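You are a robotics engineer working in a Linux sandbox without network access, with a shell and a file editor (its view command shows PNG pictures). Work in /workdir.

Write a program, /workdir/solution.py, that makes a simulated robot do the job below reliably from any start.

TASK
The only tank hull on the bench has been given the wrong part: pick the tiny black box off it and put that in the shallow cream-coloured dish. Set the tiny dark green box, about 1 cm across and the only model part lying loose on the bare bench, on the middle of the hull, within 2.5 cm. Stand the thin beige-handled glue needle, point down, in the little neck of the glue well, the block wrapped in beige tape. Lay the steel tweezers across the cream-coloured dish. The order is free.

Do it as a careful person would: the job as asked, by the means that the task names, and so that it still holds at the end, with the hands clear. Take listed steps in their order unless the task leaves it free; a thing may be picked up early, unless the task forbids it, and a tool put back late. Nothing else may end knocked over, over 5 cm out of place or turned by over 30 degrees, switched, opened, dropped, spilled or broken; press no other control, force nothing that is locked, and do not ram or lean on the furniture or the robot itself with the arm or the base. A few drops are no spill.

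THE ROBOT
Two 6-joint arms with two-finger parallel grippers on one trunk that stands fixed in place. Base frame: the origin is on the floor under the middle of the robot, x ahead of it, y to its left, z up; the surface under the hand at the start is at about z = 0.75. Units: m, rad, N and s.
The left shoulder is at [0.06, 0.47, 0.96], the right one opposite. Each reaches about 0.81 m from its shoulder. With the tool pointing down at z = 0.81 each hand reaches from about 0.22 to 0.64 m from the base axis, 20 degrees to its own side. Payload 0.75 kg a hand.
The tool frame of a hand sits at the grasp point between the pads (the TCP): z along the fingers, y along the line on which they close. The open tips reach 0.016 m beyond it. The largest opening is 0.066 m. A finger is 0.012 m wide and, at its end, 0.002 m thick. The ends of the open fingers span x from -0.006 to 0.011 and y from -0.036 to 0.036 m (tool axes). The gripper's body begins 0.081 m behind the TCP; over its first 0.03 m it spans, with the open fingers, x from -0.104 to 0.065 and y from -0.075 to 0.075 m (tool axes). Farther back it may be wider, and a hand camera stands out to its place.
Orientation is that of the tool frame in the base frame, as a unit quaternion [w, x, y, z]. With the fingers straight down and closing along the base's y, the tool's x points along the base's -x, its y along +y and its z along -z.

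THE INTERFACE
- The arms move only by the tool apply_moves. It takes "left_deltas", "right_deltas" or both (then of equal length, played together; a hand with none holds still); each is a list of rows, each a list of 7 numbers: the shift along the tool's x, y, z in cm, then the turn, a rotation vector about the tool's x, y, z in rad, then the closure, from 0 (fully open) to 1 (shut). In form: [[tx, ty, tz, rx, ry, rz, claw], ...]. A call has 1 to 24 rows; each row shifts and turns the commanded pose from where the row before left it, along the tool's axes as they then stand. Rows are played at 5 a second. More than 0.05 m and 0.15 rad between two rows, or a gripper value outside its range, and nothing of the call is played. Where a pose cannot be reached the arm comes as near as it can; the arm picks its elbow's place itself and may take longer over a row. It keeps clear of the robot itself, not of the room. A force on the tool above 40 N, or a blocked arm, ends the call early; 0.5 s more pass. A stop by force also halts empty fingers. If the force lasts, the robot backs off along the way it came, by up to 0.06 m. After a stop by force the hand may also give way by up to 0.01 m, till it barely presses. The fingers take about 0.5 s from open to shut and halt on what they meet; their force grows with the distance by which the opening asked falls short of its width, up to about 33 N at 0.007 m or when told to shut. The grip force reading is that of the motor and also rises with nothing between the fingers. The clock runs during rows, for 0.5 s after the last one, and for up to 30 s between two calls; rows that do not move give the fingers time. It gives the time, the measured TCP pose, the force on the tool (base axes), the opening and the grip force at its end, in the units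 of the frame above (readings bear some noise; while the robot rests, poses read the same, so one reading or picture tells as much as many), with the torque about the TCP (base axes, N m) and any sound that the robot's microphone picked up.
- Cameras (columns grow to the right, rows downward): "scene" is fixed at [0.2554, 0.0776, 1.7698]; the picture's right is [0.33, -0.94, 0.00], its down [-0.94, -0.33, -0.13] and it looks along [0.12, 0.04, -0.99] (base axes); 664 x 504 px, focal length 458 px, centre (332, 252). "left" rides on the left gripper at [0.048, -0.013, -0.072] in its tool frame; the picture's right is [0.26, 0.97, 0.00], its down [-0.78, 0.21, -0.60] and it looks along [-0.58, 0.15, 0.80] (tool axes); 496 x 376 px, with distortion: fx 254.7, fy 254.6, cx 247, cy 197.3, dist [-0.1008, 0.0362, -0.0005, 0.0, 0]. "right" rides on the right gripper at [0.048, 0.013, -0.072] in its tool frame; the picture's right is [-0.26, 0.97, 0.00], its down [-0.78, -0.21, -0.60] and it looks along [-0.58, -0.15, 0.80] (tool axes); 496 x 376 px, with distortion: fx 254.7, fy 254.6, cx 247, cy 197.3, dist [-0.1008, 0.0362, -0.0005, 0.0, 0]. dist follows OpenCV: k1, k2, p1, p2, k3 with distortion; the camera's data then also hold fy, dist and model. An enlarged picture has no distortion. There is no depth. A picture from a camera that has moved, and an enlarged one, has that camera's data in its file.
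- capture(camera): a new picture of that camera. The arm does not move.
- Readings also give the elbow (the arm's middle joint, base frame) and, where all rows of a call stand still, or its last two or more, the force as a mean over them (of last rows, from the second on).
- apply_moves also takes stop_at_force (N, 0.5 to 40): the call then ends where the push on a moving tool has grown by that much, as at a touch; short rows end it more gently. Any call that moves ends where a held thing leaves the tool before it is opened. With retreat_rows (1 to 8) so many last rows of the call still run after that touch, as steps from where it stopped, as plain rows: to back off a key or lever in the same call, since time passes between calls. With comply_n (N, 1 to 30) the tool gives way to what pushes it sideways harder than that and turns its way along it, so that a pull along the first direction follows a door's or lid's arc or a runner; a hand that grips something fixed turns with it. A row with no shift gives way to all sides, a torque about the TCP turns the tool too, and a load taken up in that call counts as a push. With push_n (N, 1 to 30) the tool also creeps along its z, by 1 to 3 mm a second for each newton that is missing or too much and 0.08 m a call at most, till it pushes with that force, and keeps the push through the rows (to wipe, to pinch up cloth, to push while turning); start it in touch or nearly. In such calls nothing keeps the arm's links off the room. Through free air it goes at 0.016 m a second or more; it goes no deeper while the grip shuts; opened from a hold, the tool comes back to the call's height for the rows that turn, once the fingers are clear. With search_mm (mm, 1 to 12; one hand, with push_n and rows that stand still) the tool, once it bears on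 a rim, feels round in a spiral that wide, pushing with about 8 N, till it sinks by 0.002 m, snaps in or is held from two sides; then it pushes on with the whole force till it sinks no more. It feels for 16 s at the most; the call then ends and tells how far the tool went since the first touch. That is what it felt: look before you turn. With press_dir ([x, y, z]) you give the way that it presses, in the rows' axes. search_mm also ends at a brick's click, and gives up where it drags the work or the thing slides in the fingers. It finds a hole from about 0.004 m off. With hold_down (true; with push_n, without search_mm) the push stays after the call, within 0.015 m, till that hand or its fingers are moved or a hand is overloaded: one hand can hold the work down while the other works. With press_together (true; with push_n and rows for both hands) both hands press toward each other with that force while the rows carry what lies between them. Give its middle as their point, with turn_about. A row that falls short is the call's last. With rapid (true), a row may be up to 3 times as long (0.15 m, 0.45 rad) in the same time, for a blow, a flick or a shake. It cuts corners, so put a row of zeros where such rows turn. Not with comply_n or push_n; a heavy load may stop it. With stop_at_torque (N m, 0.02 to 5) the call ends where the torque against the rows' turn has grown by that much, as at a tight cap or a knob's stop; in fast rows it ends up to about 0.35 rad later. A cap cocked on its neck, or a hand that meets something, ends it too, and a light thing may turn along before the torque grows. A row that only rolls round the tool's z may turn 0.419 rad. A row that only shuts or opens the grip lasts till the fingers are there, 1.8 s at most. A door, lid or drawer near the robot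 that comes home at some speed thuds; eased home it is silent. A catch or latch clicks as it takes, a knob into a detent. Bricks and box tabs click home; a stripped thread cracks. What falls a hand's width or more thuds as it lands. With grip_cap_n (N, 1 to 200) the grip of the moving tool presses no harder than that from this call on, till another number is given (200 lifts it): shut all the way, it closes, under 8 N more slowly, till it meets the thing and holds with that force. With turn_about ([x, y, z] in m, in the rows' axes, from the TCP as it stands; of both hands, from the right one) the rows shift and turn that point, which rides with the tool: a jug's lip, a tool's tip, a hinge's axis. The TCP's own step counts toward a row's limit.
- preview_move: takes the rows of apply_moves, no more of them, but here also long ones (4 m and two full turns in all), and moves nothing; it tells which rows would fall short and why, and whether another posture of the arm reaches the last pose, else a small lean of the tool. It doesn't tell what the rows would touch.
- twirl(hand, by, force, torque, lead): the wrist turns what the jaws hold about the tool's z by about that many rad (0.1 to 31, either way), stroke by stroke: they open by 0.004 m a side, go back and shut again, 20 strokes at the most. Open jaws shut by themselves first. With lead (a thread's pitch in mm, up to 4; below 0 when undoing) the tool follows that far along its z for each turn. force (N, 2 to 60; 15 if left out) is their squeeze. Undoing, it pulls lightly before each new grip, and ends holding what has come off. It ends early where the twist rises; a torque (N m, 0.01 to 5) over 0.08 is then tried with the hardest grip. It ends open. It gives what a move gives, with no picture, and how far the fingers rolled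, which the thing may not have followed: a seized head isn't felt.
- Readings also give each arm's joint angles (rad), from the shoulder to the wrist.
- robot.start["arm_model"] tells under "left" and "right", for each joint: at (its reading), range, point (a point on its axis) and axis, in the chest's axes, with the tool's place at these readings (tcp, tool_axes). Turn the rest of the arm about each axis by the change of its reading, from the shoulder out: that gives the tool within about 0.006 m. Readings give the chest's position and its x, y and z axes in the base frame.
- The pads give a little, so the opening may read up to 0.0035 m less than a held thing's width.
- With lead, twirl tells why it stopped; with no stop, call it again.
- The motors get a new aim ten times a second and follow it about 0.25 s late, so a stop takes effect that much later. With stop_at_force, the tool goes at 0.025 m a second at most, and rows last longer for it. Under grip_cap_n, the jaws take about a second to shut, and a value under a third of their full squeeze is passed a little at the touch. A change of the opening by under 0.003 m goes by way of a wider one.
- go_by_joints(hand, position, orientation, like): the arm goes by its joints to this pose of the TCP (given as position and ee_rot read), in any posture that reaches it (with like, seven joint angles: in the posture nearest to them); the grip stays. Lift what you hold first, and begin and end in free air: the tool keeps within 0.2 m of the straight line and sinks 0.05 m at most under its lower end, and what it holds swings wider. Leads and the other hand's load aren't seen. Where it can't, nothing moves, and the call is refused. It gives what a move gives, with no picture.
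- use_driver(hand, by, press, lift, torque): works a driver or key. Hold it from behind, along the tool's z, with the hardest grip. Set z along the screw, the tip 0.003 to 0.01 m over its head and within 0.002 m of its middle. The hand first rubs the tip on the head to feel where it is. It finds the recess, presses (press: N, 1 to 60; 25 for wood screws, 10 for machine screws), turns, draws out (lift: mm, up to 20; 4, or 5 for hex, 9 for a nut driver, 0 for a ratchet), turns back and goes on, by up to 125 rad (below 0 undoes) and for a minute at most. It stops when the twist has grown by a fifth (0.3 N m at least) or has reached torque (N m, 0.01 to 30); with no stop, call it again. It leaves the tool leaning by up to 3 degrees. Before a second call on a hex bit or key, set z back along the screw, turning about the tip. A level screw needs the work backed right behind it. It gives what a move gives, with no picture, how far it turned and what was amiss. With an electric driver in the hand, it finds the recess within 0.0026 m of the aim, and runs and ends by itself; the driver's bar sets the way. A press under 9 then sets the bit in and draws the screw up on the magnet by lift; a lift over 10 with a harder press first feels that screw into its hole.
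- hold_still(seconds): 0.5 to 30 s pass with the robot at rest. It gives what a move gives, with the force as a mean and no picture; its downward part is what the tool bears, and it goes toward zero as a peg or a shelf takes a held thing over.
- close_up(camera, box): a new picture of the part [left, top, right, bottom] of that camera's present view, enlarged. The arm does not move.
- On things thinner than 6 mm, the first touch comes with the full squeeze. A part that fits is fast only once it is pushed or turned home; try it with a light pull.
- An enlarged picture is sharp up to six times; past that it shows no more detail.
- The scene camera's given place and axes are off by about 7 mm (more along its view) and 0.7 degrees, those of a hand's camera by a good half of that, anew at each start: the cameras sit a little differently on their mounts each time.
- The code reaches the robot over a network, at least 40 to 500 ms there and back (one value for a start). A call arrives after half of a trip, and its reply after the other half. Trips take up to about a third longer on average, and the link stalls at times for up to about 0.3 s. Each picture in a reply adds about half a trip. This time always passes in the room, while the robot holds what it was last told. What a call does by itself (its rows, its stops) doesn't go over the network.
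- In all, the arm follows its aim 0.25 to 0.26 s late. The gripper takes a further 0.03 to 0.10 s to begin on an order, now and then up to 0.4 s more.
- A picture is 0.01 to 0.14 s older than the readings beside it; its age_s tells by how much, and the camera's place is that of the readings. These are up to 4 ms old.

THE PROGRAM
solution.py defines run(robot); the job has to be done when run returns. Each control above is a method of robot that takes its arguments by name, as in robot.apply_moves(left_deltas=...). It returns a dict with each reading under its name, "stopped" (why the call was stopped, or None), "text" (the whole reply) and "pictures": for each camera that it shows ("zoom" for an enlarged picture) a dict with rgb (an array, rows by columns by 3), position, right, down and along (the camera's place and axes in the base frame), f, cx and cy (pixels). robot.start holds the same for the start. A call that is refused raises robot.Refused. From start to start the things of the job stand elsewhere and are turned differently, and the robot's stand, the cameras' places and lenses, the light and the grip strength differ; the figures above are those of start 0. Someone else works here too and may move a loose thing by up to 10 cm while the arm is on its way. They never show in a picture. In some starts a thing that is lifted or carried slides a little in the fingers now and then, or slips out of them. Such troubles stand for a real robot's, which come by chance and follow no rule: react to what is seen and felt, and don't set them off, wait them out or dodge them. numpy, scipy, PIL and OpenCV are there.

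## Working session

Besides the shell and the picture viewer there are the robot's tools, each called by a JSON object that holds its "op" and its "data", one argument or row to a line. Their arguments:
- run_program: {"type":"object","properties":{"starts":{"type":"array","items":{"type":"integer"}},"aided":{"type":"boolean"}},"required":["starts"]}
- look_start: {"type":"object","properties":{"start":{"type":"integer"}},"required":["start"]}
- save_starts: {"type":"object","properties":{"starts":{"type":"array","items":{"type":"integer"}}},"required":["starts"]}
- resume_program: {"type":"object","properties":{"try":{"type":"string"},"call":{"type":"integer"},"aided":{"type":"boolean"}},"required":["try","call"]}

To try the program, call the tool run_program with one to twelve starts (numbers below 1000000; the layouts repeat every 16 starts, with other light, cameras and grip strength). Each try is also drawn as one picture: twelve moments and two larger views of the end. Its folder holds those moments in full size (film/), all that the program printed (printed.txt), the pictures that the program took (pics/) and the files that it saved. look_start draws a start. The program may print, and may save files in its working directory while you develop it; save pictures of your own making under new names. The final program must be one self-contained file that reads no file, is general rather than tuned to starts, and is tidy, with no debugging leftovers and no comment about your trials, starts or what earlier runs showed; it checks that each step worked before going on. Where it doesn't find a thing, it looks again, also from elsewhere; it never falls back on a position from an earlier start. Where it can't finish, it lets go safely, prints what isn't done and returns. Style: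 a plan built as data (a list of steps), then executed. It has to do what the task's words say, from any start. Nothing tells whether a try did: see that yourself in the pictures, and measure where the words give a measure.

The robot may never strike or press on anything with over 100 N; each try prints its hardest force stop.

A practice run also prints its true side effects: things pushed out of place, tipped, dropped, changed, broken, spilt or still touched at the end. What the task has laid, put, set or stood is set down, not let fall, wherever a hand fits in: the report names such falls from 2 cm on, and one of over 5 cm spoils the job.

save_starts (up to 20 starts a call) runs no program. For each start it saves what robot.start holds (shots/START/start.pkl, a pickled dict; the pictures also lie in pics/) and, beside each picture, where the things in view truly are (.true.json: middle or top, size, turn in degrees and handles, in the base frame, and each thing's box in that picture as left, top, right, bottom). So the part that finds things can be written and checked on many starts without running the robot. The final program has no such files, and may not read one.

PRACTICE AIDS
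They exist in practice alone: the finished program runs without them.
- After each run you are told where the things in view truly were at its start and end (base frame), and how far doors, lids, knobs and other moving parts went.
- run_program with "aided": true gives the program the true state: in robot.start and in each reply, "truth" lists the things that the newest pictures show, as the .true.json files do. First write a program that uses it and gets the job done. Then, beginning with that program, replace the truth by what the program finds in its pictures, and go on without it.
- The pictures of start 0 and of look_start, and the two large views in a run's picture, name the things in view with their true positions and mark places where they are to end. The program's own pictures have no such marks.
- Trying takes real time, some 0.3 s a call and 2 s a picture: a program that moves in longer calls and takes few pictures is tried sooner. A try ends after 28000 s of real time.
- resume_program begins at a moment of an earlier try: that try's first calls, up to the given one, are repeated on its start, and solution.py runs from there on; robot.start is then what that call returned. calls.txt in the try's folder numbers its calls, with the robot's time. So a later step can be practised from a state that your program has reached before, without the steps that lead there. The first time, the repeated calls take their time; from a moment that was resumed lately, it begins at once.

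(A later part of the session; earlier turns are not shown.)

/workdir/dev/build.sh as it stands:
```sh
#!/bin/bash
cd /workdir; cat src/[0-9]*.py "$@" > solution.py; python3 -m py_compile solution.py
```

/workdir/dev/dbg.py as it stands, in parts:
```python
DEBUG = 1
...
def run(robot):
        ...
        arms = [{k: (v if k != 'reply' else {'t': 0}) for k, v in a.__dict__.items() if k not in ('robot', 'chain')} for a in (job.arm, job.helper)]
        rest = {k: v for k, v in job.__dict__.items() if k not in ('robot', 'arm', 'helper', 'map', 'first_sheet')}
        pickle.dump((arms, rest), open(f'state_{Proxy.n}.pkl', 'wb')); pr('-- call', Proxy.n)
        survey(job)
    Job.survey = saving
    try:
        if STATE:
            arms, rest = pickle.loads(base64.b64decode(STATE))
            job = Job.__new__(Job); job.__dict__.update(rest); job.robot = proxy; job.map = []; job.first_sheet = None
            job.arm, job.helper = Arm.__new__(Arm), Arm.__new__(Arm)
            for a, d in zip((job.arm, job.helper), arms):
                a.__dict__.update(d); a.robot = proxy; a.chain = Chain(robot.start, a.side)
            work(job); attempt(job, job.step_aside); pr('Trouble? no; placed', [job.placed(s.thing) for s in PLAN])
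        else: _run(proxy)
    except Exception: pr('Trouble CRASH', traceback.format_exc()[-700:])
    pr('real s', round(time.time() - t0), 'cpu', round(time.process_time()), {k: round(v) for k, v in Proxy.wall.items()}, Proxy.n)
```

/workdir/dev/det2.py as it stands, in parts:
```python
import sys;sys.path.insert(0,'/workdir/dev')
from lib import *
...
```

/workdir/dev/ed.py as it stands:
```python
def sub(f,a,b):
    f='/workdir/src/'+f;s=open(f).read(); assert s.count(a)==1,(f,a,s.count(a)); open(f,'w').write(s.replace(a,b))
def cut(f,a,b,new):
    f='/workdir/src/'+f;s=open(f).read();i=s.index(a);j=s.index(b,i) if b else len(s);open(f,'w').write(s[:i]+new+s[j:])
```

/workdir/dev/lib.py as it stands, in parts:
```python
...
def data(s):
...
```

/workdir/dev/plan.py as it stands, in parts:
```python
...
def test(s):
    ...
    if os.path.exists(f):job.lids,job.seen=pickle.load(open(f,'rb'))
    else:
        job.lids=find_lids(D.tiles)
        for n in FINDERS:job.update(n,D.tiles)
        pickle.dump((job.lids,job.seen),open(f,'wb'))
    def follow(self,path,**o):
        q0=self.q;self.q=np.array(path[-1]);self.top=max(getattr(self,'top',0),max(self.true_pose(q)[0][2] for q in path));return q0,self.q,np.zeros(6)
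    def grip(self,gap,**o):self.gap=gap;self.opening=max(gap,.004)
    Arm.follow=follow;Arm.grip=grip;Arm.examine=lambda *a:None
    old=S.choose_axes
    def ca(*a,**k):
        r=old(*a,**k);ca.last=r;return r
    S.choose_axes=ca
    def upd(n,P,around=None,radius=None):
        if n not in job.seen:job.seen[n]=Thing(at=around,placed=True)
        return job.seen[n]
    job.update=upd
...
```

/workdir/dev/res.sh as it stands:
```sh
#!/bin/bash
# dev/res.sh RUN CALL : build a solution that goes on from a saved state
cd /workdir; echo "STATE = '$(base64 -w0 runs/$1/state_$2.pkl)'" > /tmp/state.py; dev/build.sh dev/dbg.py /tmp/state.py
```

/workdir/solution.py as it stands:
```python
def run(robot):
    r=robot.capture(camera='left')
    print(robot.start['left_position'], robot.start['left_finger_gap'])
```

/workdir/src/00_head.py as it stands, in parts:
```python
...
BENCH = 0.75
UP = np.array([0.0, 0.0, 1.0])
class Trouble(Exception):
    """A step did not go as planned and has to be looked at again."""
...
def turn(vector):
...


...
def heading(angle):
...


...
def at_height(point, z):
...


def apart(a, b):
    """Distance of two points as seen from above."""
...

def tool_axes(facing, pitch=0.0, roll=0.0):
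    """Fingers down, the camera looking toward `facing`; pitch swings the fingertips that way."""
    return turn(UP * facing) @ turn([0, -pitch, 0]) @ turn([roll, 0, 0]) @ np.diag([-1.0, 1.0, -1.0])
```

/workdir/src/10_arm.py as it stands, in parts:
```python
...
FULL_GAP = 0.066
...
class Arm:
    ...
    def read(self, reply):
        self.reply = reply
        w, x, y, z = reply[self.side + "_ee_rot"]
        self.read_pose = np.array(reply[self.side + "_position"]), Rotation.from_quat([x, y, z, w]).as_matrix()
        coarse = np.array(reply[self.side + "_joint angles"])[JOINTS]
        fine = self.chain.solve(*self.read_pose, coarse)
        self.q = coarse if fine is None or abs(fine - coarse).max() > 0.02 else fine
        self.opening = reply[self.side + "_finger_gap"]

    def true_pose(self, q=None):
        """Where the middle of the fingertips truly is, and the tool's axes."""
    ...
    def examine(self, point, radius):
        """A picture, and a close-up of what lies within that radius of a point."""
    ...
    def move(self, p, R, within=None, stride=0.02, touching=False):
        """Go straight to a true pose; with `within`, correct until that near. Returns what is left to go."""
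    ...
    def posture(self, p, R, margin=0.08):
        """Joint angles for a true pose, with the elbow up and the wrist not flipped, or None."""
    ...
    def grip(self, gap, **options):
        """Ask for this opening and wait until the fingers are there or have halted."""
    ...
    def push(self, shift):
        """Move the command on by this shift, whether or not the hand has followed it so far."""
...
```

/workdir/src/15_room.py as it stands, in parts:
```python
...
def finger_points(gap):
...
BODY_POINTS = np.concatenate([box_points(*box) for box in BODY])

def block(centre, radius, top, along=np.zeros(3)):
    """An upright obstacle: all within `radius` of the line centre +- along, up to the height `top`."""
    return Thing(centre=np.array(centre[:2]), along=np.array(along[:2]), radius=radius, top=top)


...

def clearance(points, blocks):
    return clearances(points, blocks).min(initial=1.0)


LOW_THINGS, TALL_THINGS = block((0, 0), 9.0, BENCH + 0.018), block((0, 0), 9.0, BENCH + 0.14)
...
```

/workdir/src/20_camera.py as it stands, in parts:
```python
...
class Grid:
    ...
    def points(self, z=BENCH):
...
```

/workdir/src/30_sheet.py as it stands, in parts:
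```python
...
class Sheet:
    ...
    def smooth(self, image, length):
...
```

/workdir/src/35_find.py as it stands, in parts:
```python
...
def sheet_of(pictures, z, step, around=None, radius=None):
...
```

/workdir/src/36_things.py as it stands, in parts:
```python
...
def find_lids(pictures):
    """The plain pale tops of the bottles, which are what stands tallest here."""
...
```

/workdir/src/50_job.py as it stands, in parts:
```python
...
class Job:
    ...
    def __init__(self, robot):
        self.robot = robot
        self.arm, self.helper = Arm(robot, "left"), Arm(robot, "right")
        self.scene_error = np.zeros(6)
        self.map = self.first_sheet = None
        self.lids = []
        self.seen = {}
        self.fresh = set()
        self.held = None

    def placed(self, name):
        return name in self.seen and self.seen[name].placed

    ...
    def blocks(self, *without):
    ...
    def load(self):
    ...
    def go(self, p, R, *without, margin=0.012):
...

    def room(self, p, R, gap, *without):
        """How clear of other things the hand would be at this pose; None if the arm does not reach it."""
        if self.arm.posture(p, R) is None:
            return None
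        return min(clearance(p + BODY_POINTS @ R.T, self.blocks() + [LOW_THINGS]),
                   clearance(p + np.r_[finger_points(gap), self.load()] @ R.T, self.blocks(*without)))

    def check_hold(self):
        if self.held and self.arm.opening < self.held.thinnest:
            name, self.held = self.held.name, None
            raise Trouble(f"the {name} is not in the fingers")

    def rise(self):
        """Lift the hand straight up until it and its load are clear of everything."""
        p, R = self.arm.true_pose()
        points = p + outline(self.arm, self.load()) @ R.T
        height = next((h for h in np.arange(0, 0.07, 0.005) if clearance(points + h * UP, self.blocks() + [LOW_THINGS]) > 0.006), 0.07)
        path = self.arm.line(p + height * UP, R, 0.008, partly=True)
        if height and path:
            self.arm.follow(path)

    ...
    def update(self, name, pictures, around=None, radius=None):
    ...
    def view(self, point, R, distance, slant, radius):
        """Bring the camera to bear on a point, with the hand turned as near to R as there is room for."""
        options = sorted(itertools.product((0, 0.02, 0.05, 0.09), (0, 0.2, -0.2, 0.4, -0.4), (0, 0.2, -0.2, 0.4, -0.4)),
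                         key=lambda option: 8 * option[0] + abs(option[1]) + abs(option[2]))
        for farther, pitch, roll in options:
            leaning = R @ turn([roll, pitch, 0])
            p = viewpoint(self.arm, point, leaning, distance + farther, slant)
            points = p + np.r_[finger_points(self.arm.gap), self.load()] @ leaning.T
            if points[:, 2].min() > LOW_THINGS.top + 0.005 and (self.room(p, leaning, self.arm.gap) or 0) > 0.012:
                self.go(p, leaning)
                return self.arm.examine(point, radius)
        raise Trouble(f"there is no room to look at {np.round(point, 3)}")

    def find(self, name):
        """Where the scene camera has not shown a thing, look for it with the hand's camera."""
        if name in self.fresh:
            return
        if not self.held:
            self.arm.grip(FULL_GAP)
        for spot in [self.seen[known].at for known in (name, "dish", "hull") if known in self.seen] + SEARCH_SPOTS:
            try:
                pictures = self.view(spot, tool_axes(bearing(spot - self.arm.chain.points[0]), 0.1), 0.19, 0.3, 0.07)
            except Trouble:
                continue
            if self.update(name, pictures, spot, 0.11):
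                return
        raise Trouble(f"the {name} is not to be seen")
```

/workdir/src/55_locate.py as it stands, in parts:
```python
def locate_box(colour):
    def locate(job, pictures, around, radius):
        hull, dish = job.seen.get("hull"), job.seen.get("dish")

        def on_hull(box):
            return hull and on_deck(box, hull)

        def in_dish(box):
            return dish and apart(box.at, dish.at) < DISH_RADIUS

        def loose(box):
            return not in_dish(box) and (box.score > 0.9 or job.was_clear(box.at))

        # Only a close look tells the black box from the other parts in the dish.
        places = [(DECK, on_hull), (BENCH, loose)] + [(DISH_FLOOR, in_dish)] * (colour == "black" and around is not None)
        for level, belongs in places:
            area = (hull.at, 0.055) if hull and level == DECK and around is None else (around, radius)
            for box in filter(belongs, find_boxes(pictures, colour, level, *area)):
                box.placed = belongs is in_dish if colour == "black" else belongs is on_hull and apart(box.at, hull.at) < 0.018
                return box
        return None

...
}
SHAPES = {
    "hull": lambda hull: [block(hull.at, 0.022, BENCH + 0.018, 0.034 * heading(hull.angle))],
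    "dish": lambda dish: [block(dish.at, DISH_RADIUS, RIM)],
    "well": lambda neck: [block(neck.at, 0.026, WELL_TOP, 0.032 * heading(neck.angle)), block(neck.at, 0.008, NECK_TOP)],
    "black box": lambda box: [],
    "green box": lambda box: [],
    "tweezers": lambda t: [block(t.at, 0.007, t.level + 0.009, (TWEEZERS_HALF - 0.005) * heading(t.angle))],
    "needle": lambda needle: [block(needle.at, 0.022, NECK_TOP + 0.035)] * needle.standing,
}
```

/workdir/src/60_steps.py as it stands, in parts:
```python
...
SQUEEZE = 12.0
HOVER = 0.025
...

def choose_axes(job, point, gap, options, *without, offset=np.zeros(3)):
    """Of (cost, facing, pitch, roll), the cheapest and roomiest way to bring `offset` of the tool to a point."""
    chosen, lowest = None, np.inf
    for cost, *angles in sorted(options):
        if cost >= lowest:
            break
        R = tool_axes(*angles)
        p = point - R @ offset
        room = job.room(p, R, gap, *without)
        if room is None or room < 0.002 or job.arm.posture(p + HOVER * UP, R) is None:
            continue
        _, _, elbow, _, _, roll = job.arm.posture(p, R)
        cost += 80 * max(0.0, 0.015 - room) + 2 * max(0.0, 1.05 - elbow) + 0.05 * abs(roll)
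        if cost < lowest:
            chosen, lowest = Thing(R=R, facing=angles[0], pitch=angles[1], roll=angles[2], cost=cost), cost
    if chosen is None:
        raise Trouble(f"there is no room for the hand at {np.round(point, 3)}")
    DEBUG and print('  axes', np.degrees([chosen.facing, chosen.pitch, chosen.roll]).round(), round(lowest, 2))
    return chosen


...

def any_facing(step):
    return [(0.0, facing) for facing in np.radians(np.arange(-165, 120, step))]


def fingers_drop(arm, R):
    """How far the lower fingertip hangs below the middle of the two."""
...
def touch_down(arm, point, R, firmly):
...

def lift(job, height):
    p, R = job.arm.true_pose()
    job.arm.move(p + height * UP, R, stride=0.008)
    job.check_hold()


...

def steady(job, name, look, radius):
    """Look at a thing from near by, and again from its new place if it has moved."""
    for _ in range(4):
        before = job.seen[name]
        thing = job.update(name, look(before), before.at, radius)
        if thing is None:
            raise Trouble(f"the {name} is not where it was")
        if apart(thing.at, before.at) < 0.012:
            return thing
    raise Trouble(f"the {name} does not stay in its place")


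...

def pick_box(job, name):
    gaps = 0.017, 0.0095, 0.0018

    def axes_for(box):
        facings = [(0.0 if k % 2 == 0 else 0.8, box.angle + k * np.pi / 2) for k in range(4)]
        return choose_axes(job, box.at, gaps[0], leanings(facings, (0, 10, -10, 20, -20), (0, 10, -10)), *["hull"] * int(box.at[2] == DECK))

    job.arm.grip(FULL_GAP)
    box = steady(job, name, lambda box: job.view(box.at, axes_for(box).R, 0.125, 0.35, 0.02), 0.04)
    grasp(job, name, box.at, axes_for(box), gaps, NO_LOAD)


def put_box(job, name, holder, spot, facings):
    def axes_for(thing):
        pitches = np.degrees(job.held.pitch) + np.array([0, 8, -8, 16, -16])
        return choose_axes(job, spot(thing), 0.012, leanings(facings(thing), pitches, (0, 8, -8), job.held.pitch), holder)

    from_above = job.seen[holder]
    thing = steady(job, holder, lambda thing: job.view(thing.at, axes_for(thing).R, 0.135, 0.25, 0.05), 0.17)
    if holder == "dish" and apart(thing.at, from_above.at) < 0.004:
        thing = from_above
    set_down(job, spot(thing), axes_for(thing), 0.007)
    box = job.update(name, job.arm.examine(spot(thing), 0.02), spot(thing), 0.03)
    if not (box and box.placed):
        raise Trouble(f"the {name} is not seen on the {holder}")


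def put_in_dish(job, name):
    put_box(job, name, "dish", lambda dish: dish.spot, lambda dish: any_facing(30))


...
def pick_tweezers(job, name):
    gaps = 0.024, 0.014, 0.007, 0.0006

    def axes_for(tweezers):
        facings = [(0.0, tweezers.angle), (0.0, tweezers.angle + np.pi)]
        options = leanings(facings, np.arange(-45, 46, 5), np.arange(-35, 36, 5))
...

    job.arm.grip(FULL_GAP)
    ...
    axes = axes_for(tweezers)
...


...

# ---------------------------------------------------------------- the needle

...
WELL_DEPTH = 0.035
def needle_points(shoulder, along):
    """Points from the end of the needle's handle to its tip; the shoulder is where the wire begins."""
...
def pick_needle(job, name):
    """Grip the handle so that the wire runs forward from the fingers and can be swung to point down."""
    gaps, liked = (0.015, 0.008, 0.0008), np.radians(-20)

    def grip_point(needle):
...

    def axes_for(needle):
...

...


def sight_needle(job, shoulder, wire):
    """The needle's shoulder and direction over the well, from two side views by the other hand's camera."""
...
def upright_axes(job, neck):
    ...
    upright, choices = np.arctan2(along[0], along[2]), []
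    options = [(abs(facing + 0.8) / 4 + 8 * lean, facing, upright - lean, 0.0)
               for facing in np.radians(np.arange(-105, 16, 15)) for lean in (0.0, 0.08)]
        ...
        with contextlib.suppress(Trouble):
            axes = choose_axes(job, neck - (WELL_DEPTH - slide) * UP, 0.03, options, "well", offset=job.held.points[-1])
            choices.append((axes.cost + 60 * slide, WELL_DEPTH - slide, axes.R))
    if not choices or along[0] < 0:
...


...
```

```bash
cd /workdir; cp -r src /tmp/src_022; cat > /tmp/e1.py <<'E'
import sys; sys.path.insert(0,'/workdir/dev')
from ed import *
sub('00_head.py','return turn(UP * facing) @ turn([0, -pitch, 0]) @ turn([roll, 0, 0]) @ np.diag','return turn(UP * facing) @ turn([roll, 0, 0]) @ turn([0, -pitch, 0]) @ np.diag')
cut('15_room.py','def block(','def clearance(points','''def block(centre, radius, top, angle=0.0, half=(0.0, 0.0)):
    """An upright obstacle: all within `radius` of a rectangle with these half sides, up to the height `top`."""
    return Thing(centre=np.array(centre[:2]), radius=radius, top=top, axes=turn(angle * UP)[:2, :2], half=half)


def clearances(points, blocks):
    """The least distance from these points to each block; below zero inside it."""
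    def outside(a, b):
        return np.where((a > 0) & (b > 0), np.hypot(a, b), np.maximum(a, b))

    sides = [outside(*(abs((points[:, :2] - b.centre) @ b.axes) - b.half).T) - b.radius for b in blocks]
    return np.array([outside(side, points[:, 2] - b.top).min() for side, b in zip(sides, blocks)])


''')
cut('55_locate.py','SHAPES = {',None,'''SHAPES = {
    "hull": lambda hull: [block(hull.at, 0.004, BENCH + 0.018, hull.angle, (0.047, 0.0175))],
    "dish": lambda dish: [block(dish.at, DISH_RADIUS, RIM)],
    "well": lambda neck: [block(neck.at, 0.026, WELL_TOP, neck.angle, (0.032, 0.0)), block(neck.at, 0.008, NECK_TOP)],
    "black box": lambda box: [],
    "green box": lambda box: [],
    "tweezers": lambda t: [block(t.at, 0.007, t.level + 0.009, t.angle, (TWEEZERS_HALF - 0.005, 0.0))],
    "needle": lambda needle: [block(needle.at, 0.022, NECK_TOP + 0.035)] * needle.standing,
}


''')
cut('55_locate.py','        # Only a close look','        for level, belongs','''        places = [(BENCH, loose)]
        if colour == "black" or "green box" in job.handled:
            places.insert(0, (DECK, on_hull))
        # Only a close look tells the black box from the other parts in the dish.
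        if colour == "black" and around is not None:
            places.append((DISH_FLOOR, in_dish))
''')
sub('50_job.py','''        self.fresh = set()
        self.held = None
''','''        self.fresh = set()
        self.handled = set()
        self.grips = []
        self.held = None
''')
cut('50_job.py','    def room(','    def rise(','''    def room(self, p, R, gap, *without):
        """How clear of other things the fingers would be at this pose, or the hand's body with a margin."""
        return min(clearance(p + BODY_POINTS @ R.T, self.blocks() + [LOW_THINGS]) - 0.004,
                   clearance(p + np.r_[finger_points(gap), self.load()] @ R.T, self.blocks(*without)))

    def check_hold(self):
        if self.held and (self.arm.opening < 0.0015 or self.arm.squeeze < 4.0):
            name, self.held = self.held.name, None
            raise Trouble(f"the fingers do not hold the {name}")

''')
sub('50_job.py','''            if points[:, 2].min() > LOW_THINGS.top + 0.005 and (self.room(p, leaning, self.arm.gap) or 0) > 0.012:
''','''            clear = points[:, 2].min() > LOW_THINGS.top + 0.005 and self.room(p, leaning, self.arm.gap) > 0.01
            if clear and self.arm.posture(p, leaning) is not None:
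''')
sub('50_job.py','raise Trouble(f"the {name} is not to be seen")','raise Trouble(f"no picture shows the {name}")')
sub('10_arm.py','''        self.opening = reply[self.side + "_finger_gap"]
''','''        self.opening, self.squeeze = reply[self.side + "_finger_gap"], reply[self.side + "_grasp_force"]
''')
cut('60_steps.py','def choose_axes','def any_facing','''Way = collections.namedtuple("Way", "cost facing pitch roll ahead aside")


def ways(facings, pitches, rolls, liked=0.0, shifts=((0.0, 0.0, 0.0),)):
    """Ways to hold the hand, from (cost, facing) pairs, pitches and rolls in degrees, and (cost, ahead, aside) shifts."""
    return [Way(cost + extra + abs(pitch - liked) + 1.5 * abs(roll), facing, pitch, roll, ahead, aside)
            for cost, facing in facings for pitch in np.radians(pitches) for roll in np.radians(rolls)
            for extra, ahead, aside in shifts]


def grip_shifts(ahead, aside):
    """Shifts of a grip along and across a thing, for when something else lies close by."""
    return [(0.5 * abs(a) / max(ahead) + 0.5 * bool(b), a, b) for a in ahead for b in (0.0, aside, -aside)]


def choose_pose(job, point, gap, options, *without, offset=np.zeros(3)):
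    """The cheapest and roomiest of these ways to bring `offset` of the tool to a point; a grip that failed costs more."""
    chosen = Thing(cost=np.inf)
    for way in sorted(options):
        if way.cost >= chosen.cost:
            break
        R = tool_axes(way.facing, way.pitch, way.roll)
        p = point + turn(way.facing * UP) @ (way.ahead, way.aside, 0.0) - R @ offset
        room = job.room(p, R, gap, *without)
        failures = sum(apart(p, grip.at) < 0.002 and abs(R - grip.R).max() < 0.1 for grip in job.grips)
        cost = way.cost + 80 * max(0.0, 0.013 - room) + 300 * max(0.0, 0.003 - room) + 0.3 * failures
        if room < -0.002 or cost >= chosen.cost:
            continue
        q = job.arm.posture(p, R)
        if q is not None and job.arm.posture(p + HOVER * UP, R) is not None:
            cost += 2 * max(0.0, 1.05 - q[2]) + 0.05 * abs(q[5])
            if cost < chosen.cost:
                chosen = Thing(at=p, R=R, way=way, cost=cost)
                DEBUG and setattr(chosen, 'room', room)
    if chosen.cost == np.inf:
        raise Trouble(f"there is no room for the hand at {np.round(point, 3)}")
    DEBUG and print('  axes', np.degrees(chosen.way[1:4]).round(), [round(v * 1e3) for v in (*chosen.way[4:], chosen.room)], round(chosen.cost, 2))
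    return chosen


''')
cut('60_steps.py','def lift(','def steady','''def skim(arm, level, R):
    """Lower the fingertips to just over this level, so that they can close without rubbing."""
    stalls = 0
    DEBUG and (log := [])
    for _ in range(10):
        height = arm.height()
        left = height - fingers_drop(arm, R) - level
        DEBUG and log.append(round(float(left) * 1e3, 1))
        if left < 0.0006 or stalls > 2:
            break
        arm.push(-min(left - 0.0002, 0.001) * UP)
        stalls = stalls + 1 if arm.height() > height - 0.0002 else 0
    DEBUG and print('  skim', log, arm.reply['left_force'])


def lift(job, height):
    p, R = job.arm.true_pose()
    job.arm.move(p + height * UP, R, stride=0.008)
    job.check_hold()


def grasp(job, name, pose, gaps, points):
    """Feel for the surface with the first of these openings, then close through the others just above it."""
    arm = job.arm
    arm.grip(gaps[0])
    job.go(pose.at + HOVER * UP, pose.R, name, margin=0.006)
    job.grips.append(pose)
    touch_down(arm, pose.at, pose.R, firmly=True)
    drop = fingers_drop(arm, pose.R)
    level = arm.height() - drop
    arm.move(at_height(pose.at, level + drop + 0.005), pose.R, stride=0.003)
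    arm.move(at_height(pose.at, level + drop + 0.002), pose.R, stride=0.002)
    for gap in gaps[1:]:
        skim(arm, level, pose.R)
        DEBUG and (before := arm.true_pose()[0])
        arm.grip(gap, grip_cap_n=SQUEEZE)
        DEBUG and print('  gap', arm.opening, arm.squeeze, ((before - pose.at) * 1e3).round(1), ((arm.true_pose()[0] - before) * 1e3).round(1))
    job.held = Thing(name=name, pitch=pose.way.pitch, roll=pose.way.roll, points=(points - pose.way.ahead * heading(pose.way.facing)) @ pose.R)
    job.handled.add(name)
    del job.seen[name]
    lift(job, HOVER)
    job.grips.pop()
    DEBUG and print('  gap', arm.opening, arm.squeeze)


def set_down(job, pose, wider):
    job.go(pose.at + HOVER * UP, pose.R, margin=0.006)
    touch_down(job.arm, pose.at, pose.R, firmly=False)
    job.check_hold()
    job.held = None
    job.arm.grip(job.arm.opening + wider)
    lift(job, HOVER)
    job.arm.grip(FULL_GAP)


def set_aside(job, facings):
    """Lay what is held on the nearest part of the bench that is bare enough for it."""
    sheet = sheet_of(job.map, BENCH, 0.004)
    bare = sheet.seen & (sheet.smooth(sheet.light, 0.004) > -0.3) & (abs(sheet.yellow) < 0.15)
    space = cv2.distanceTransform(bare.astype(np.uint8), cv2.DIST_L2, 5) * sheet.grid.step
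    needed = 0.025 + np.linalg.norm(job.load(), axis=1).max(initial=0.02)
    here = job.arm.true_pose()[0]
    for spot in sorted(sheet.grid.points()[::4, ::4][space[::4, ::4] > needed], key=lambda spot: apart(spot, here)):
        try:
            pose = choose_pose(job, spot, 0.03, ways(facings, [np.degrees(job.held.pitch)], [0]))
        except Trouble:
            continue
        return set_down(job, pose, 0.02)
    raise Trouble(f"there is no bare place for the {job.held.name}")


''')
sub('60_steps.py','''roll=pose.way.roll, points''','''points''')
sub('60_steps.py','raise Trouble(f"the {name} is not where it was")','raise Trouble(f"a close look does not show the {name}")')
sub('60_steps.py','raise Trouble(f"the {name} does not stay in its place")','raise Trouble(f"each look shows the {name} elsewhere")')
cut('60_steps.py','def pick_box','def put_in_dish','''def pick_box(job, name):
    gaps = 0.017, 0.0095, 0.0018

    def pose_for(box):
        facings = [(0.8 * (k % 2) + 3 * abs(skew), box.angle + k * np.pi / 2 + skew) for k in range(4) for skew in (0.0, 0.3, -0.3)]
        options = ways(facings, (0, 10, -10, 20, -20), (0, 10, -10, 20, -20), shifts=grip_shifts((0.0, 0.003, -0.003), 0.003))
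        return choose_pose(job, box.at, gaps[0], options, *["hull"] * int(box.at[2] == DECK))

    job.arm.grip(FULL_GAP)
    box = steady(job, name, lambda box: job.view(box.at, pose_for(box).R, 0.125, 0.35, 0.02), 0.04)
    grasp(job, name, pose_for(box), gaps, np.zeros((1, 3)))


def put_box(job, name, holder, spot, facings):
    def pose_for(thing):
        pitches = np.degrees(job.held.pitch) + np.array([0, 8, -8, 16, -16])
        return choose_pose(job, spot(thing), 0.012, ways(facings(thing), pitches, (0, 8, -8), job.held.pitch), holder)

    from_above = job.seen[holder]
    thing = steady(job, holder, lambda thing: job.view(thing.at, pose_for(thing).R, 0.135, 0.25, 0.05), 0.17)
    if holder == "dish" and apart(thing.at, from_above.at) < 0.004:
        thing = from_above
    set_down(job, pose_for(thing), 0.007)
    box = job.update(name, job.arm.examine(spot(thing), 0.02), spot(thing), 0.03)
    if not (box and box.placed):
        raise Trouble(f"the {name} is not seen on the {holder}")


''')
cut('60_steps.py','    def axes_for(tweezers)','# ---------------------------------------------------------------- the needle','''    def pose_for(tweezers):
        facings = [(0.0, tweezers.angle), (0.0, tweezers.angle + np.pi)]
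        options = ways(facings, np.arange(-45, 46, 5), np.arange(-35, 36, 5), shifts=grip_shifts((0.0, 0.02, -0.02), 0.005))
        return choose_pose(job, at_height(tweezers.at, tweezers.level), gaps[0], options, name, *["dish"] * int(tweezers.level == RIM))

    job.arm.grip(FULL_GAP)
    tweezers = steady(job, name, lambda tweezers: job.view(tweezers.at, pose_for(tweezers).R, 0.19, 0.45, 0.075), 0.19)
    grasp(job, name, pose_for(tweezers), gaps, np.linspace(-TWEEZERS_HALF, TWEEZERS_HALF, 9)[:, None] * heading(tweezers.angle))


def lay_tweezers(job, name):
    def pose_for(dish):
        options = ways(any_facing(15), [np.degrees(job.held.pitch)], (0, 8, -8, 16, -16))
        return choose_pose(job, dish.at, 0.024, options, "dish", offset=job.held.points.mean(0))

    dish = steady(job, "dish", lambda dish: job.view(dish.at, pose_for(dish).R, 0.135, 0.25, 0.05), 0.17)
    set_down(job, pose_for(dish), 0.02)


''')
cut('60_steps.py','    gaps, liked = (0.015','def sight_needle','''    gaps, liked, forward = (0.015, 0.008, 0.0008), np.radians(-20), 0.002
    rolls, shifts = np.arange(-32, 33, 8), grip_shifts((0.0, 0.006, -0.006), 0.0035)

    def pose_for(needle):
        ready = ways([(0.0, needle.angle + np.pi)], np.arange(-30, -5, 4), rolls, liked, shifts)
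        anyhow = ways([(3.0, needle.angle), (3.0, needle.angle + np.pi)], (0, 10, 20, 30, -10, -20), rolls, shifts=shifts)
        return choose_pose(job, at_height(needle.at, BENCH) + forward * heading(needle.angle), gaps[0], ready + anyhow)

    job.arm.grip(FULL_GAP)
    needle = steady(job, name, lambda n: job.view(n.at + 0.02 * heading(n.angle), pose_for(n).R, 0.16, 0.3, 0.045), 0.14)
    along = heading(needle.angle)
    grasp(job, name, pose_for(needle), gaps, needle_points((HANDLE_HALF - forward) * along, along))


''')
sub('60_steps.py','''    options = [(abs(facing + 0.8) / 4 + 8 * lean, facing, upright - lean, 0.0)''','''    options = [Way(abs(facing + 0.8) / 4 + 8 * lean, facing, upright - lean, 0.0, 0.0, 0.0)''')
sub('60_steps.py','''            axes = choose_axes(job, neck - (WELL_DEPTH - slide) * UP, 0.03, options, "well", offset=job.held.points[-1])
            choices.append((axes.cost + 60 * slide, WELL_DEPTH - slide, axes.R))''','''            pose = choose_pose(job, neck - (WELL_DEPTH - slide) * UP, 0.03, options, "well", offset=job.held.points[-1])
            choices.append((pose.cost + 60 * slide, WELL_DEPTH - slide, pose.R))''')
E
python3 /tmp/e1.py; grep -n "choose_axes\|leanings\|thinnest\|axes_for" src/*.py; cat dev/plan.py | sed -n 30,80p; dev/build.sh dev/dbg.py
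```

```text
        return sh,job.arm.true_pose()[1]@unit(job.held.points[-1]-job.held.points[0])
    S.sight_needle=sn
    for step in PLAN:
        try:
            job.step_aside()
            for fn in(step.pick,step.put):
                job.arm.top=0;fn(job,step.thing);r=ca.last
                out.append('%d/%d/%d(%.1f)'%(*np.round(np.degrees([r.facing,r.pitch,r.roll])),r.cost))
            out.append('top%d |'%((job.arm.top-BENCH)*1e3))
        except Trouble as e:out.append('TROUBLE '+str(e));job.held=None
    S.choose_axes=old
    return f'{s} '+' '.join(out)
if __name__=='__main__':
    from multiprocessing import Pool
    with Pool(2) as p:
        for r in p.imap(test,[int(a) for a in sys.argv[1:]] or range(16)):print(r,flush=True)
```

```bash
cd /workdir; cat > /tmp/e2.py <<'E'
import sys; sys.path.insert(0,'/workdir/dev')
from ed import *
cut('60_steps.py','Way = collections','        room = job.room','''Way = collections.namedtuple("Way", "cost facing pitch roll gap ahead")


def ways(facings, pitches, rolls, gaps, liked=0.0, shifts=(0.0,)):
    """Ways to hold the hand, from (cost, facing) pairs and from pitches and rolls in degrees.

    A narrower opening than the first, or a shift along the thing, is for tight places and costs more.
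    """
    return [Way(cost + abs(pitch - liked) + 1.5 * abs(roll) + 0.6 * (gap < gaps[0]) + 0.5 * bool(ahead), facing, pitch, roll, gap, ahead)
            for (cost, facing), pitch, roll, gap, ahead in itertools.product(facings, np.radians(pitches), np.radians(rolls), gaps, shifts)]


def choose_pose(job, point, options, *without, offset=np.zeros(3)):
    """The cheapest and roomiest of these ways to bring `offset` of the tool to a point; a grip that failed costs more."""
    chosen = Thing(cost=np.inf)
    for way in sorted(options):
        if way.cost >= chosen.cost:
            break
        R = tool_axes(way.facing, way.pitch, way.roll)
        p = point + way.ahead * heading(way.facing) - R @ offset
''')
sub('60_steps.py','room = job.room(p, R, gap, *without)','room = job.room(p, R, way.gap, *without)')
sub('60_steps.py','''with the first of these openings, then close through the others just above it."""
    arm = job.arm
    arm.grip(gaps[0])''','''and close just above it, by way of these openings; `points` outline the thing."""
    arm = job.arm
    arm.grip(pose.way.gap)''')
sub('60_steps.py','for gap in gaps[1:]:','for gap in gaps[gaps.index(pose.way.gap) + 1:]:')
sub('60_steps.py','choose_pose(job, spot, 0.03, ways(facings, [np.degrees(job.held.pitch)], [0]))','choose_pose(job, spot, ways(facings, [np.degrees(job.held.pitch)], [0], [0.03]))')
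cut('60_steps.py','    gaps = 0.017, 0.0095','    job.arm.grip(FULL_GAP)','''    gaps = 0.017, 0.0105, 0.007, 0.0018
    leans, shifts = (0, 10, -10, 20, -20), (0.0, 0.003, -0.003)

    def pose_for(box):
        along = [(0.0, box.angle), (0.0, box.angle + np.pi)]
        across = [(0.8, facing + np.pi / 2) for _, facing in along]
        askew = [(1.0, facing + skew) for _, facing in along for skew in (-0.4, 0.4)]
        options = ways(along, leans, leans, gaps[:2], shifts=shifts) + ways(across + askew, leans, leans, gaps[:1], shifts=shifts)
        return choose_pose(job, box.at, options, *["hull"] * int(box.at[2] == DECK))

''')
sub('60_steps.py','choose_pose(job, spot(thing), 0.012, ways(facings(thing), pitches, (0, 8, -8), job.held.pitch), holder)','choose_pose(job, spot(thing), ways(facings(thing), pitches, (0, 8, -8), [0.012], job.held.pitch), holder)')
sub('60_steps.py','np.arange(-35, 36, 5), shifts=grip_shifts((0.0, 0.02, -0.02), 0.005))','np.arange(-35, 36, 5), gaps[:2], shifts=(0.0, 0.02, -0.02))')
sub('60_steps.py','tweezers.level), gaps[0], options','tweezers.level), options')
sub('60_steps.py','''(0, 8, -8, 16, -16))
        return choose_pose(job, dish.at, 0.024, options''','''(0, 8, -8, 16, -16), [0.024])
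        return choose_pose(job, dish.at, options''')
cut('60_steps.py','    gaps, liked, forward','    job.arm.grip(FULL_GAP)','''    gaps, liked, forward = (0.015, 0.0095, 0.006, 0.0008), np.radians(-20), 0.002
    rolls, shifts = np.arange(-24, 25, 8), (0.0, 0.006, -0.006)

    def pose_for(needle):
        ready = ways([(0.0, needle.angle + np.pi)], np.arange(-30, -5, 4), rolls, gaps[:2], liked, shifts)
        anyhow = ways([(3.0, needle.angle), (3.0, needle.angle + np.pi)], np.arange(-30, 31, 10), rolls, gaps[:2], shifts=shifts)
        return choose_pose(job, at_height(needle.at, BENCH) + forward * heading(needle.angle), ready + anyhow)

''')
sub('60_steps.py','upright - lean, 0.0, 0.0, 0.0)','upright - lean, 0.0, 0.03, 0.0)')
sub('60_steps.py','* UP, 0.03, options, "well"','* UP, options, "well"')
sub('60_steps.py','gaps = 0.024, 0.014, 0.007','gaps = 0.024, 0.015, 0.008')
E
python3 /tmp/e2.py; dev/build.sh dev/dbg.py; sed -i 's/choose_axes/choose_pose/g; s/\[r.facing,r.pitch,r.roll\]/r.way[1:4]/; s/self.opening=max(gap,.004)/self.opening=max(gap,.004);self.squeeze=10/; s/Arm.follow=follow;/Arm.follow=follow;Arm.push=lambda *a:None;/' dev/plan.py; cd dev; export OMP_NUM_THREADS=1; time python3 plan.py
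```

```text
0 90/0/0(0.1) -15/0/0(0.0) top55 | -45/0/0(0.0) -90/0/0(0.0) top55 | 331/35/0(0.8) 0/35/0(0.7) top54 | 270/-22/0(0.1) -45/68/0(0.0) top129 |
1 -90/0/0(0.1) -15/0/0(0.0) top56 | -27/0/0(0.0) -89/0/0(0.0) top56 | 22/15/-25(1.0) -15/15/0(0.3) top57 | 270/-22/0(0.1) -45/68/0(0.0) top130 |
2 90/0/0(0.1) -45/0/0(0.0) top55 | -45/0/0(0.0) 90/0/0(0.1) top55 | 332/25/-15(0.8) 0/25/0(0.5) top56 | 270/-10/8(0.4) -45/80/0(0.8) top150 |
3 -92/0/0(0.0) -15/0/0(0.0) top55 | 23/0/0(0.1) -89/0/0(0.0) top55 | 324/35/0(0.8) -75/35/0(0.7) top54 | 270/-22/0(0.1) -45/68/0(0.0) top129 |
4 90/0/0(0.1) -15/0/0(0.0) top55 | -39/0/0(0.0) -90/0/0(0.1) top55 | 264/0/25(0.7) -15/0/0(0.0) top55 | 270/-22/0(0.1) -45/68/0(0.0) top130 |
5 93/0/0(0.1) -15/0/0(0.0) top56 | -74/0/0(0.0) 91/0/0(0.1) top56 | 176/-20/0(0.5) -105/-20/0(0.4) top70 | 270/-22/0(0.1) -45/68/0(0.0) top130 |
6 -94/0/0(0.0) -15/0/0(0.0) top56 | -53/0/0(0.0) -90/0/0(0.0) top56 | 363/35/0(1.2) -60/35/0(0.7) top90 | 269/-22/0(0.1) -45/68/0(0.0) top130 |
7 -90/0/0(0.0) -15/16/0(0.3) top57 | -104/0/0(0.1) -90/0/0(0.0) top55 | 329/35/0(0.9) -30/35/0(0.6) top54 | 270/-22/0(0.1) -45/68/0(0.0) top130 |
8 90/0/0(0.1) -15/16/0(0.3) top57 | 14/0/0(0.1) 90/0/0(0.1) top55 | 415/0/-30(1.5) 75/0/-16(0.6) top54 | 270/-22/0(0.1) -45/68/0(0.0) top130 |
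9 90/0/0(0.1) -15/0/0(0.0) top56 | -8/0/0(0.0) 90/0/0(0.1) top56 | 14/20/-25(1.5) -30/20/0(0.4) top57 | 270/-22/0(0.1) -45/68/0(0.0) top150 |
10 -90/0/0(0.1) -15/0/0(0.0) top55 | -72/0/0(0.0) -90/0/0(0.0) top55 | 397/0/-30(0.8) -15/0/0(0.0) top55 | 270/-22/0(0.1) -45/68/0(0.0) top129 |
11 90/0/0(0.1) -15/8/0(0.1) top57 | 37/0/0(0.1) 90/0/0(0.1) top55 | 84/-15/-10(0.6) -105/-15/0(0.3) top70 | 270/-22/0(0.1) -45/68/0(0.0) top130 |
12 90/0/0(0.1) -15/0/0(0.0) top55 | 360/0/0(0.0) 89/0/0(0.1) top55 | 536/0/-10(0.8) -15/0/0(0.0) top69 | 270/-22/0(0.1) -45/68/0(0.0) top129 |
13 -90/0/0(0.0) -15/0/0(0.0) top55 | -45/0/0(0.0) -89/0/0(0.0) top55 | 322/35/-5(1.4) -60/35/0(0.7) top54 | 270/-10/24(0.8) -45/80/0(0.8) top130 |
14 90/0/0(0.1) -15/0/0(0.0) top55 | -67/0/0(0.0) 90/0/0(0.1) top55 | 347/25/0(0.5) 15/25/0(0.5) top56 | 270/-22/0(0.1) -45/68/0(0.0) top130 |
15 90/0/0(0.1) -15/0/0(0.0) top55 | -74/0/0(0.0) 90/0/0(0.1) top55 | 302/25/0(0.5) 0/25/0(0.5) top56 | 270/-22/0(0.1) -45/68/0(0.0) top130 |
real	1m32.161s
user	2m42.574s
sys	0m0.955s
```

```bash
cd /workdir/dev; export OMP_NUM_THREADS=1; cat > /tmp/t.py <<'E'
import sys; sys.path.insert(0,'/workdir/dev')
from lib import *
for s in (2,13):
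    D=data(s);job=Job(Thing(start=D.st,Refused=KeyError));job.arm.errors=D.L.errors;job.map=D.tiles
    job.lids,job.seen=pickle.load(open(f'/tmp/seen{s}.pkl','rb'))
    print({k:(v.at.round(3).tolist(),round(np.degrees(v.angle))) for k,v in job.seen.items()},[l.at.round(3).tolist() for l in job.lids])
    n=job.seen['needle']
    for pitch,roll in((-22,0),(-10,0),(-10,8),(-10,24)):
        R=tool_axes(n.angle+np.pi,np.radians(pitch),np.radians(roll));p=at_height(n.at,BENCH)
        print(pitch,roll,(clearances(p+BODY_POINTS@R.T,job.blocks())*1e3).round(),(clearances(p+finger_points(.015)@R.T,job.blocks())*1e3).round(),job.arm.posture(p,R))
E
python3 /tmp/t.py; grep -h -A3 "== needle 1" ../runs/018_start13/full.txt ../runs/022_start29/full.txt ../runs/012_start2/full.txt
```

```text
{'hull': ([0.448, 0.168, 0.763], 0), 'dish': ([0.414, 0.261, 0.763], 0), 'well': ([0.382, 0.044, 0.789], 85), 'black box': ([0.446, 0.168, 0.763], -90), 'green box': ([0.336, 0.234, 0.75], -45), 'tweezers': ([0.596, 0.126, 0.753], 152), 'needle': ([0.336, 0.112, 0.752], 90)} [[0.516, 0.048, 0.881], [0.49, -0.003, 0.881]]
-22 0 [ 71.  83.  58.  70.  91. 127.  44.  39. 155.] [102. 114.  87.  99.  58. 112.   4.  24. 177.] [ 1.02  0.87  1.27 -0.22  1.41 -0.44]
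-10 0 [ 73.  85.  72.  84.  83. 109.  62.  53. 150.] [103. 115.  95. 107.  54. 111.   7.  38. 173.] [ 0.97  0.73  1.49 -0.13  1.14 -0.51]
-10 8 [ 86.  98.  85.  97.  92. 115.  66.  59. 167.] [115. 127. 106. 118.  58. 112.  12.  42. 184.] [ 1.02  0.69  1.57 -0.27  1.04 -0.35]
-10 24 [115. 127. 109. 121. 109. 126.  74.  72. 200.] [142. 154. 130. 142.  62. 112.  20.  52. 190.] [ 1.13  0.67  1.71 -0.63  0.93  0.06]
{'hull': ([0.425, 0.172, 0.763], 1), 'dish': ([0.472, 0.382, 0.763], 0), 'well': ([0.326, 0.006, 0.789], 95), 'black box': ([0.429, 0.172, 0.763], -90), 'green box': ([0.406, 0.293, 0.75], -45), 'tweezers': ([0.631, 0.097, 0.753], 322), 'needle': ([0.32, 0.115, 0.752], 90)} [[0.503, 0.052, 0.881], [0.473, 0.002, 0.881], [0.357, -0.023, 0.881]]
-22 0 [ 75.  87.  56.  68. -21.  -9.  91. 248.  35.  35. 199.] [105. 117.  85.  97.  42.  54.  54. 251.  16.  47. 225.] [ 1.03  0.84  1.32 -0.18  1.32 -0.43]
-10 0 [ 76.  88.  70.  82. -21.  -9.  83. 229.  63.  56. 197.] [106. 118.  94. 106.  59.  71.  50. 245.  27.  63. 224.] [ 0.99  0.71  1.53 -0.09  1.05 -0.5 ]
-10 8 [ 90. 102.  83.  95.  -8.   4.  91. 236.  62.  56. 213.] [119. 131. 104. 116.  59.  71.  53. 251.  27.  63. 235.] [ 1.04  0.67  1.61 -0.23  0.95 -0.34]
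-10 24 [119. 131. 107. 119.  18.  30. 106. 250.  61.  59. 247.] [145. 157. 128. 140.  64.  76.  57. 252.  27.  66. 246.] [ 1.16  0.65  1.74 -0.6   0.86  0.08]
== needle 1 339.1
  axes [270. -22.   0.] 0.06
  see needle ([0.3201, 0.1151, 0.752], 90, 0.98, False)
  axes [270. -22.   0.] 0.06
--
== needle 1 372.4
  axes [270. -22.   0.] 0.06
  see needle ([0.3174, 0.1137, 0.752], 90, 0.98, False)
  axes [270. -22.   0.] 0.06
--
== needle 1 293.1
  axes [270.  -6.   8.] 0.53
  see needle ([0.3355, 0.1122, 0.752], 90, 0.99, False)
  axes [270.  -6.   8.] 0.47
```

```bash
cd /workdir/dev; export OMP_NUM_THREADS=1; cat > /tmp/t.py <<'E'
import sys; sys.path.insert(0,'/workdir/dev')
from lib import *
for s in range(16):
    D=data(s)
    print(s,[(l.at[:2].round(3).tolist(),round(l.score,2)) for l in find_lids(D.tiles)])
E
python3 /tmp/t.py
```

```text
0 [([0.503, 0.05], 1.0), ([0.473, -0.001], 1.0)]
1 [([0.51, 0.05], 1.0), ([0.481, -0.001], 1.0)]
2 [([0.516, 0.048], 1.0), ([0.49, -0.003], 1.0)]
3 [([0.513, 0.051], 1.0), ([0.483, -0.0], 1.0)]
4 [([0.464, -0.004], 1.0), ([0.492, 0.046], 1.0)]
5 [([0.504, 0.052], 1.0), ([0.477, 0.003], 1.0)]
6 [([0.496, 0.046], 1.0), ([0.464, -0.004], 1.0)]
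7 [([0.506, 0.049], 1.0), ([0.475, -0.002], 1.0)]
8 [([0.501, 0.05], 1.0), ([0.476, 0.0], 1.0)]
9 [([0.47, -0.0], 1.0), ([0.496, 0.051], 1.0)]
10 [([0.502, 0.05], 1.0), ([0.472, 0.001], 1.0)]
11 [([0.501, 0.051], 1.0), ([0.476, 0.001], 1.0)]
12 [([0.506, 0.105], 1.0), ([0.48, 0.051], 1.0)]
13 [([0.503, 0.052], 1.0), ([0.473, 0.002], 1.0)]
14 [([0.493, 0.048], 1.0), ([0.468, -0.005], 1.0)]
15 [([0.494, 0.049], 1.0), ([0.468, -0.001], 1.0)]
```

```bash
cd /workdir; rm /tmp/seen*.pkl; sed -i "s/job = Job.__new__(Job); job.__dict__.update(rest)/job = Job.__new__(Job); job.handled = {'green box'}; job.grips = []; job.__dict__.update(rest)/" dev/dbg.py; dev/res.sh 022_start42 194
```

```text
(no output)
```

{"op": "resume_program", "data": {
  "try": "022_start42",
  "call": 194
}}

```text
start 42: the program ran to its end; ended at 474 s after 81 calls; force stops 0; side effects: none; picture: runs/027_start42/film.png
truly, at the start (base frame, m): glue needle middle [0.32, 0.136, 0.752], turned 0.0 degrees; taped glue well middle [0.327, 0.0, 0.769], turned -90.0 degrees; dish flaps top [0.443, 0.328, 0.751], turned -104.0 degrees; stowage box middle [0.296, 0.323, 0.751], turned 108.0 degrees; glue-stained reject hull middle [0.43, 0.17, 0.759], turned 0.0 degrees; steel tweezers middle [0.646, 0.214, 0.754], turned -144.0 degrees; taped flap dish middle [0.443, 0.328, 0.756], turned -104.0 degrees; lid middle [0.474, -0.002, 0.868], turned 70.0 degrees; lid middle [0.5, 0.05, 0.878], turned -134.0 degrees; black dipping cap middle [0.274, 0.023, 0.754], turned -90.0 degrees; hook dish middle [0.261, -0.063, 0.757], turned -90.0 degrees; glue bottle middle [0.474, -0.002, 0.811], turned 70.0 degrees; glue remover bottle middle [0.5, 0.05, 0.816], turned -134.0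 degrees; wheel dish middle [0.407, -0.079, 0.757], turned -90.0 degrees; spare wheel middle [0.423, -0.055, 0.753], turned -90.0 degrees; plate dish middle [0.33, -0.134, 0.757], turned -90.0 degrees
truly, at the end (base frame, m): glue needle middle [0.323, 0.008, 0.788], turned 18.0 degrees; taped glue well middle [0.327, 0.0, 0.769], turned -90.0 degrees; stowage box middle [0.428, 0.312, 0.753], turned -15.0 degrees; dish flaps top [0.444, 0.33, 0.751], turned -104.0 degrees; stowage box middle [0.431, 0.169, 0.765], turned -91.0 degrees; glue-stained reject hull middle [0.433, 0.169, 0.759], turned 0.0 degrees; steel tweezers middle [0.448, 0.333, 0.766], turned 164.0 degrees; taped flap dish middle [0.444, 0.33, 0.756], turned -104.0 degrees; counting scale middle [0.31, -0.68, 0.759], turned -87.0 degrees; counting scale tare button middle [0.227, -0.739, 0.769], slid to -0.0 (shut 0.0, open 0.002); reject bin middle [0.555, -0.47, 0.813], turned -90.0 degrees; hatch dish middle [0.286, -0.221, 0.757], turned -90.0 degrees; masking tape middle [0.605, -0.32, 0.762], turned -90.0 degrees
truly, parts that move: tweezer arm turns from 0 (shut) to 6 (open) degrees: -0 at the start, -0 to -0 on the way, -0 at the end; counting scale tare button slides from 0 (shut) to 2 (open) mm: -0 at the start, -0 to -0 on the way, -0 at the end; dial turns from 0 (shut) to 355 (open) degrees: 0 at the start, 0 to 0 on the way, 0 at the end
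Trouble? no; placed [True, True, np.True_, np.True_]
```

```bash
cd /workdir; grep -v " see [hdwbgt]" runs/027_start42/full.txt | cut -c1-150
```

```text
-- call 0
  see needle None
== needle 1 358.8
  see needle None
  see needle None
  see needle None
  see needle ([0.3766, 0.1657, 0.752], 75, 0.82, False)
  axes [255. -22.  24.] [10, 6, 1] 3.28
  see needle ([0.3764, 0.1656, 0.752], 76, 0.74, False)
  axes [256. -22.  24.] [10, 6, 1] 3.2
  touch [1.1, 1.1, 1.0] 1.0 [0.7 0.3] [-9.2, 11.2, 12.1]
  skim [1.7, 0.9, -0.1] [-6.1, 6.1, 5.9]
  gap 0.0069 0.1 [-0.6  1.4  5.3] [ 0.8 -0.3  0.5]
  skim [1.0, 0.3] [-4.8, 6.7, 6.3]
  gap 0.0029 15.8 [0.1 1.4 5.2] [ 0.2  0.2 -0.9]
  gap 0.0029 16.0
  axes [-45.  68.   0.] [30, 0, 20] 0.02
  axes [-45.  68.   0.] [30, 0, 25] 0.02
  axes [-45.  68.   0.] [30, 0, 30] 0.02
  side 50 [1.4 0.7 0. ] 0.76 0.99
  side 115 [2.4 1.7 0. ] 0.86 0.99
  needle [ 0.  -1.5  0.4] [-0.005  0.001  1.   ] 0.3
  side 115 [2.7 1.8 0. ] 0.85 0.91
  side 50 [2.3 0.6 0. ] 0.77 0.99
  needle [ 0.7 -1.   1.6] [ 0.003 -0.02  -1.   ] 0.0
  tip [ 1.1 -0.3 -7.9]
  side 50 [2.  0.3 0. ] 0.77 0.96
  side 115 [2.6 1.7 0. ] 0.82 1.0
  needle [-5.9  3.9  0.5] [-0.182  0.063  0.981] 0.0
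-- call 70
  see needle None
Trouble? no; placed [True, True, np.True_, np.True_]
real s 144 cpu 25 {'apply_moves': 96, 'capture': 9, 'close_up': 14, 'go_by_joints': 2} 81
```

```bash
cd /workdir; dev/build.sh dev/dbg.py
```

```text
(no output)
```

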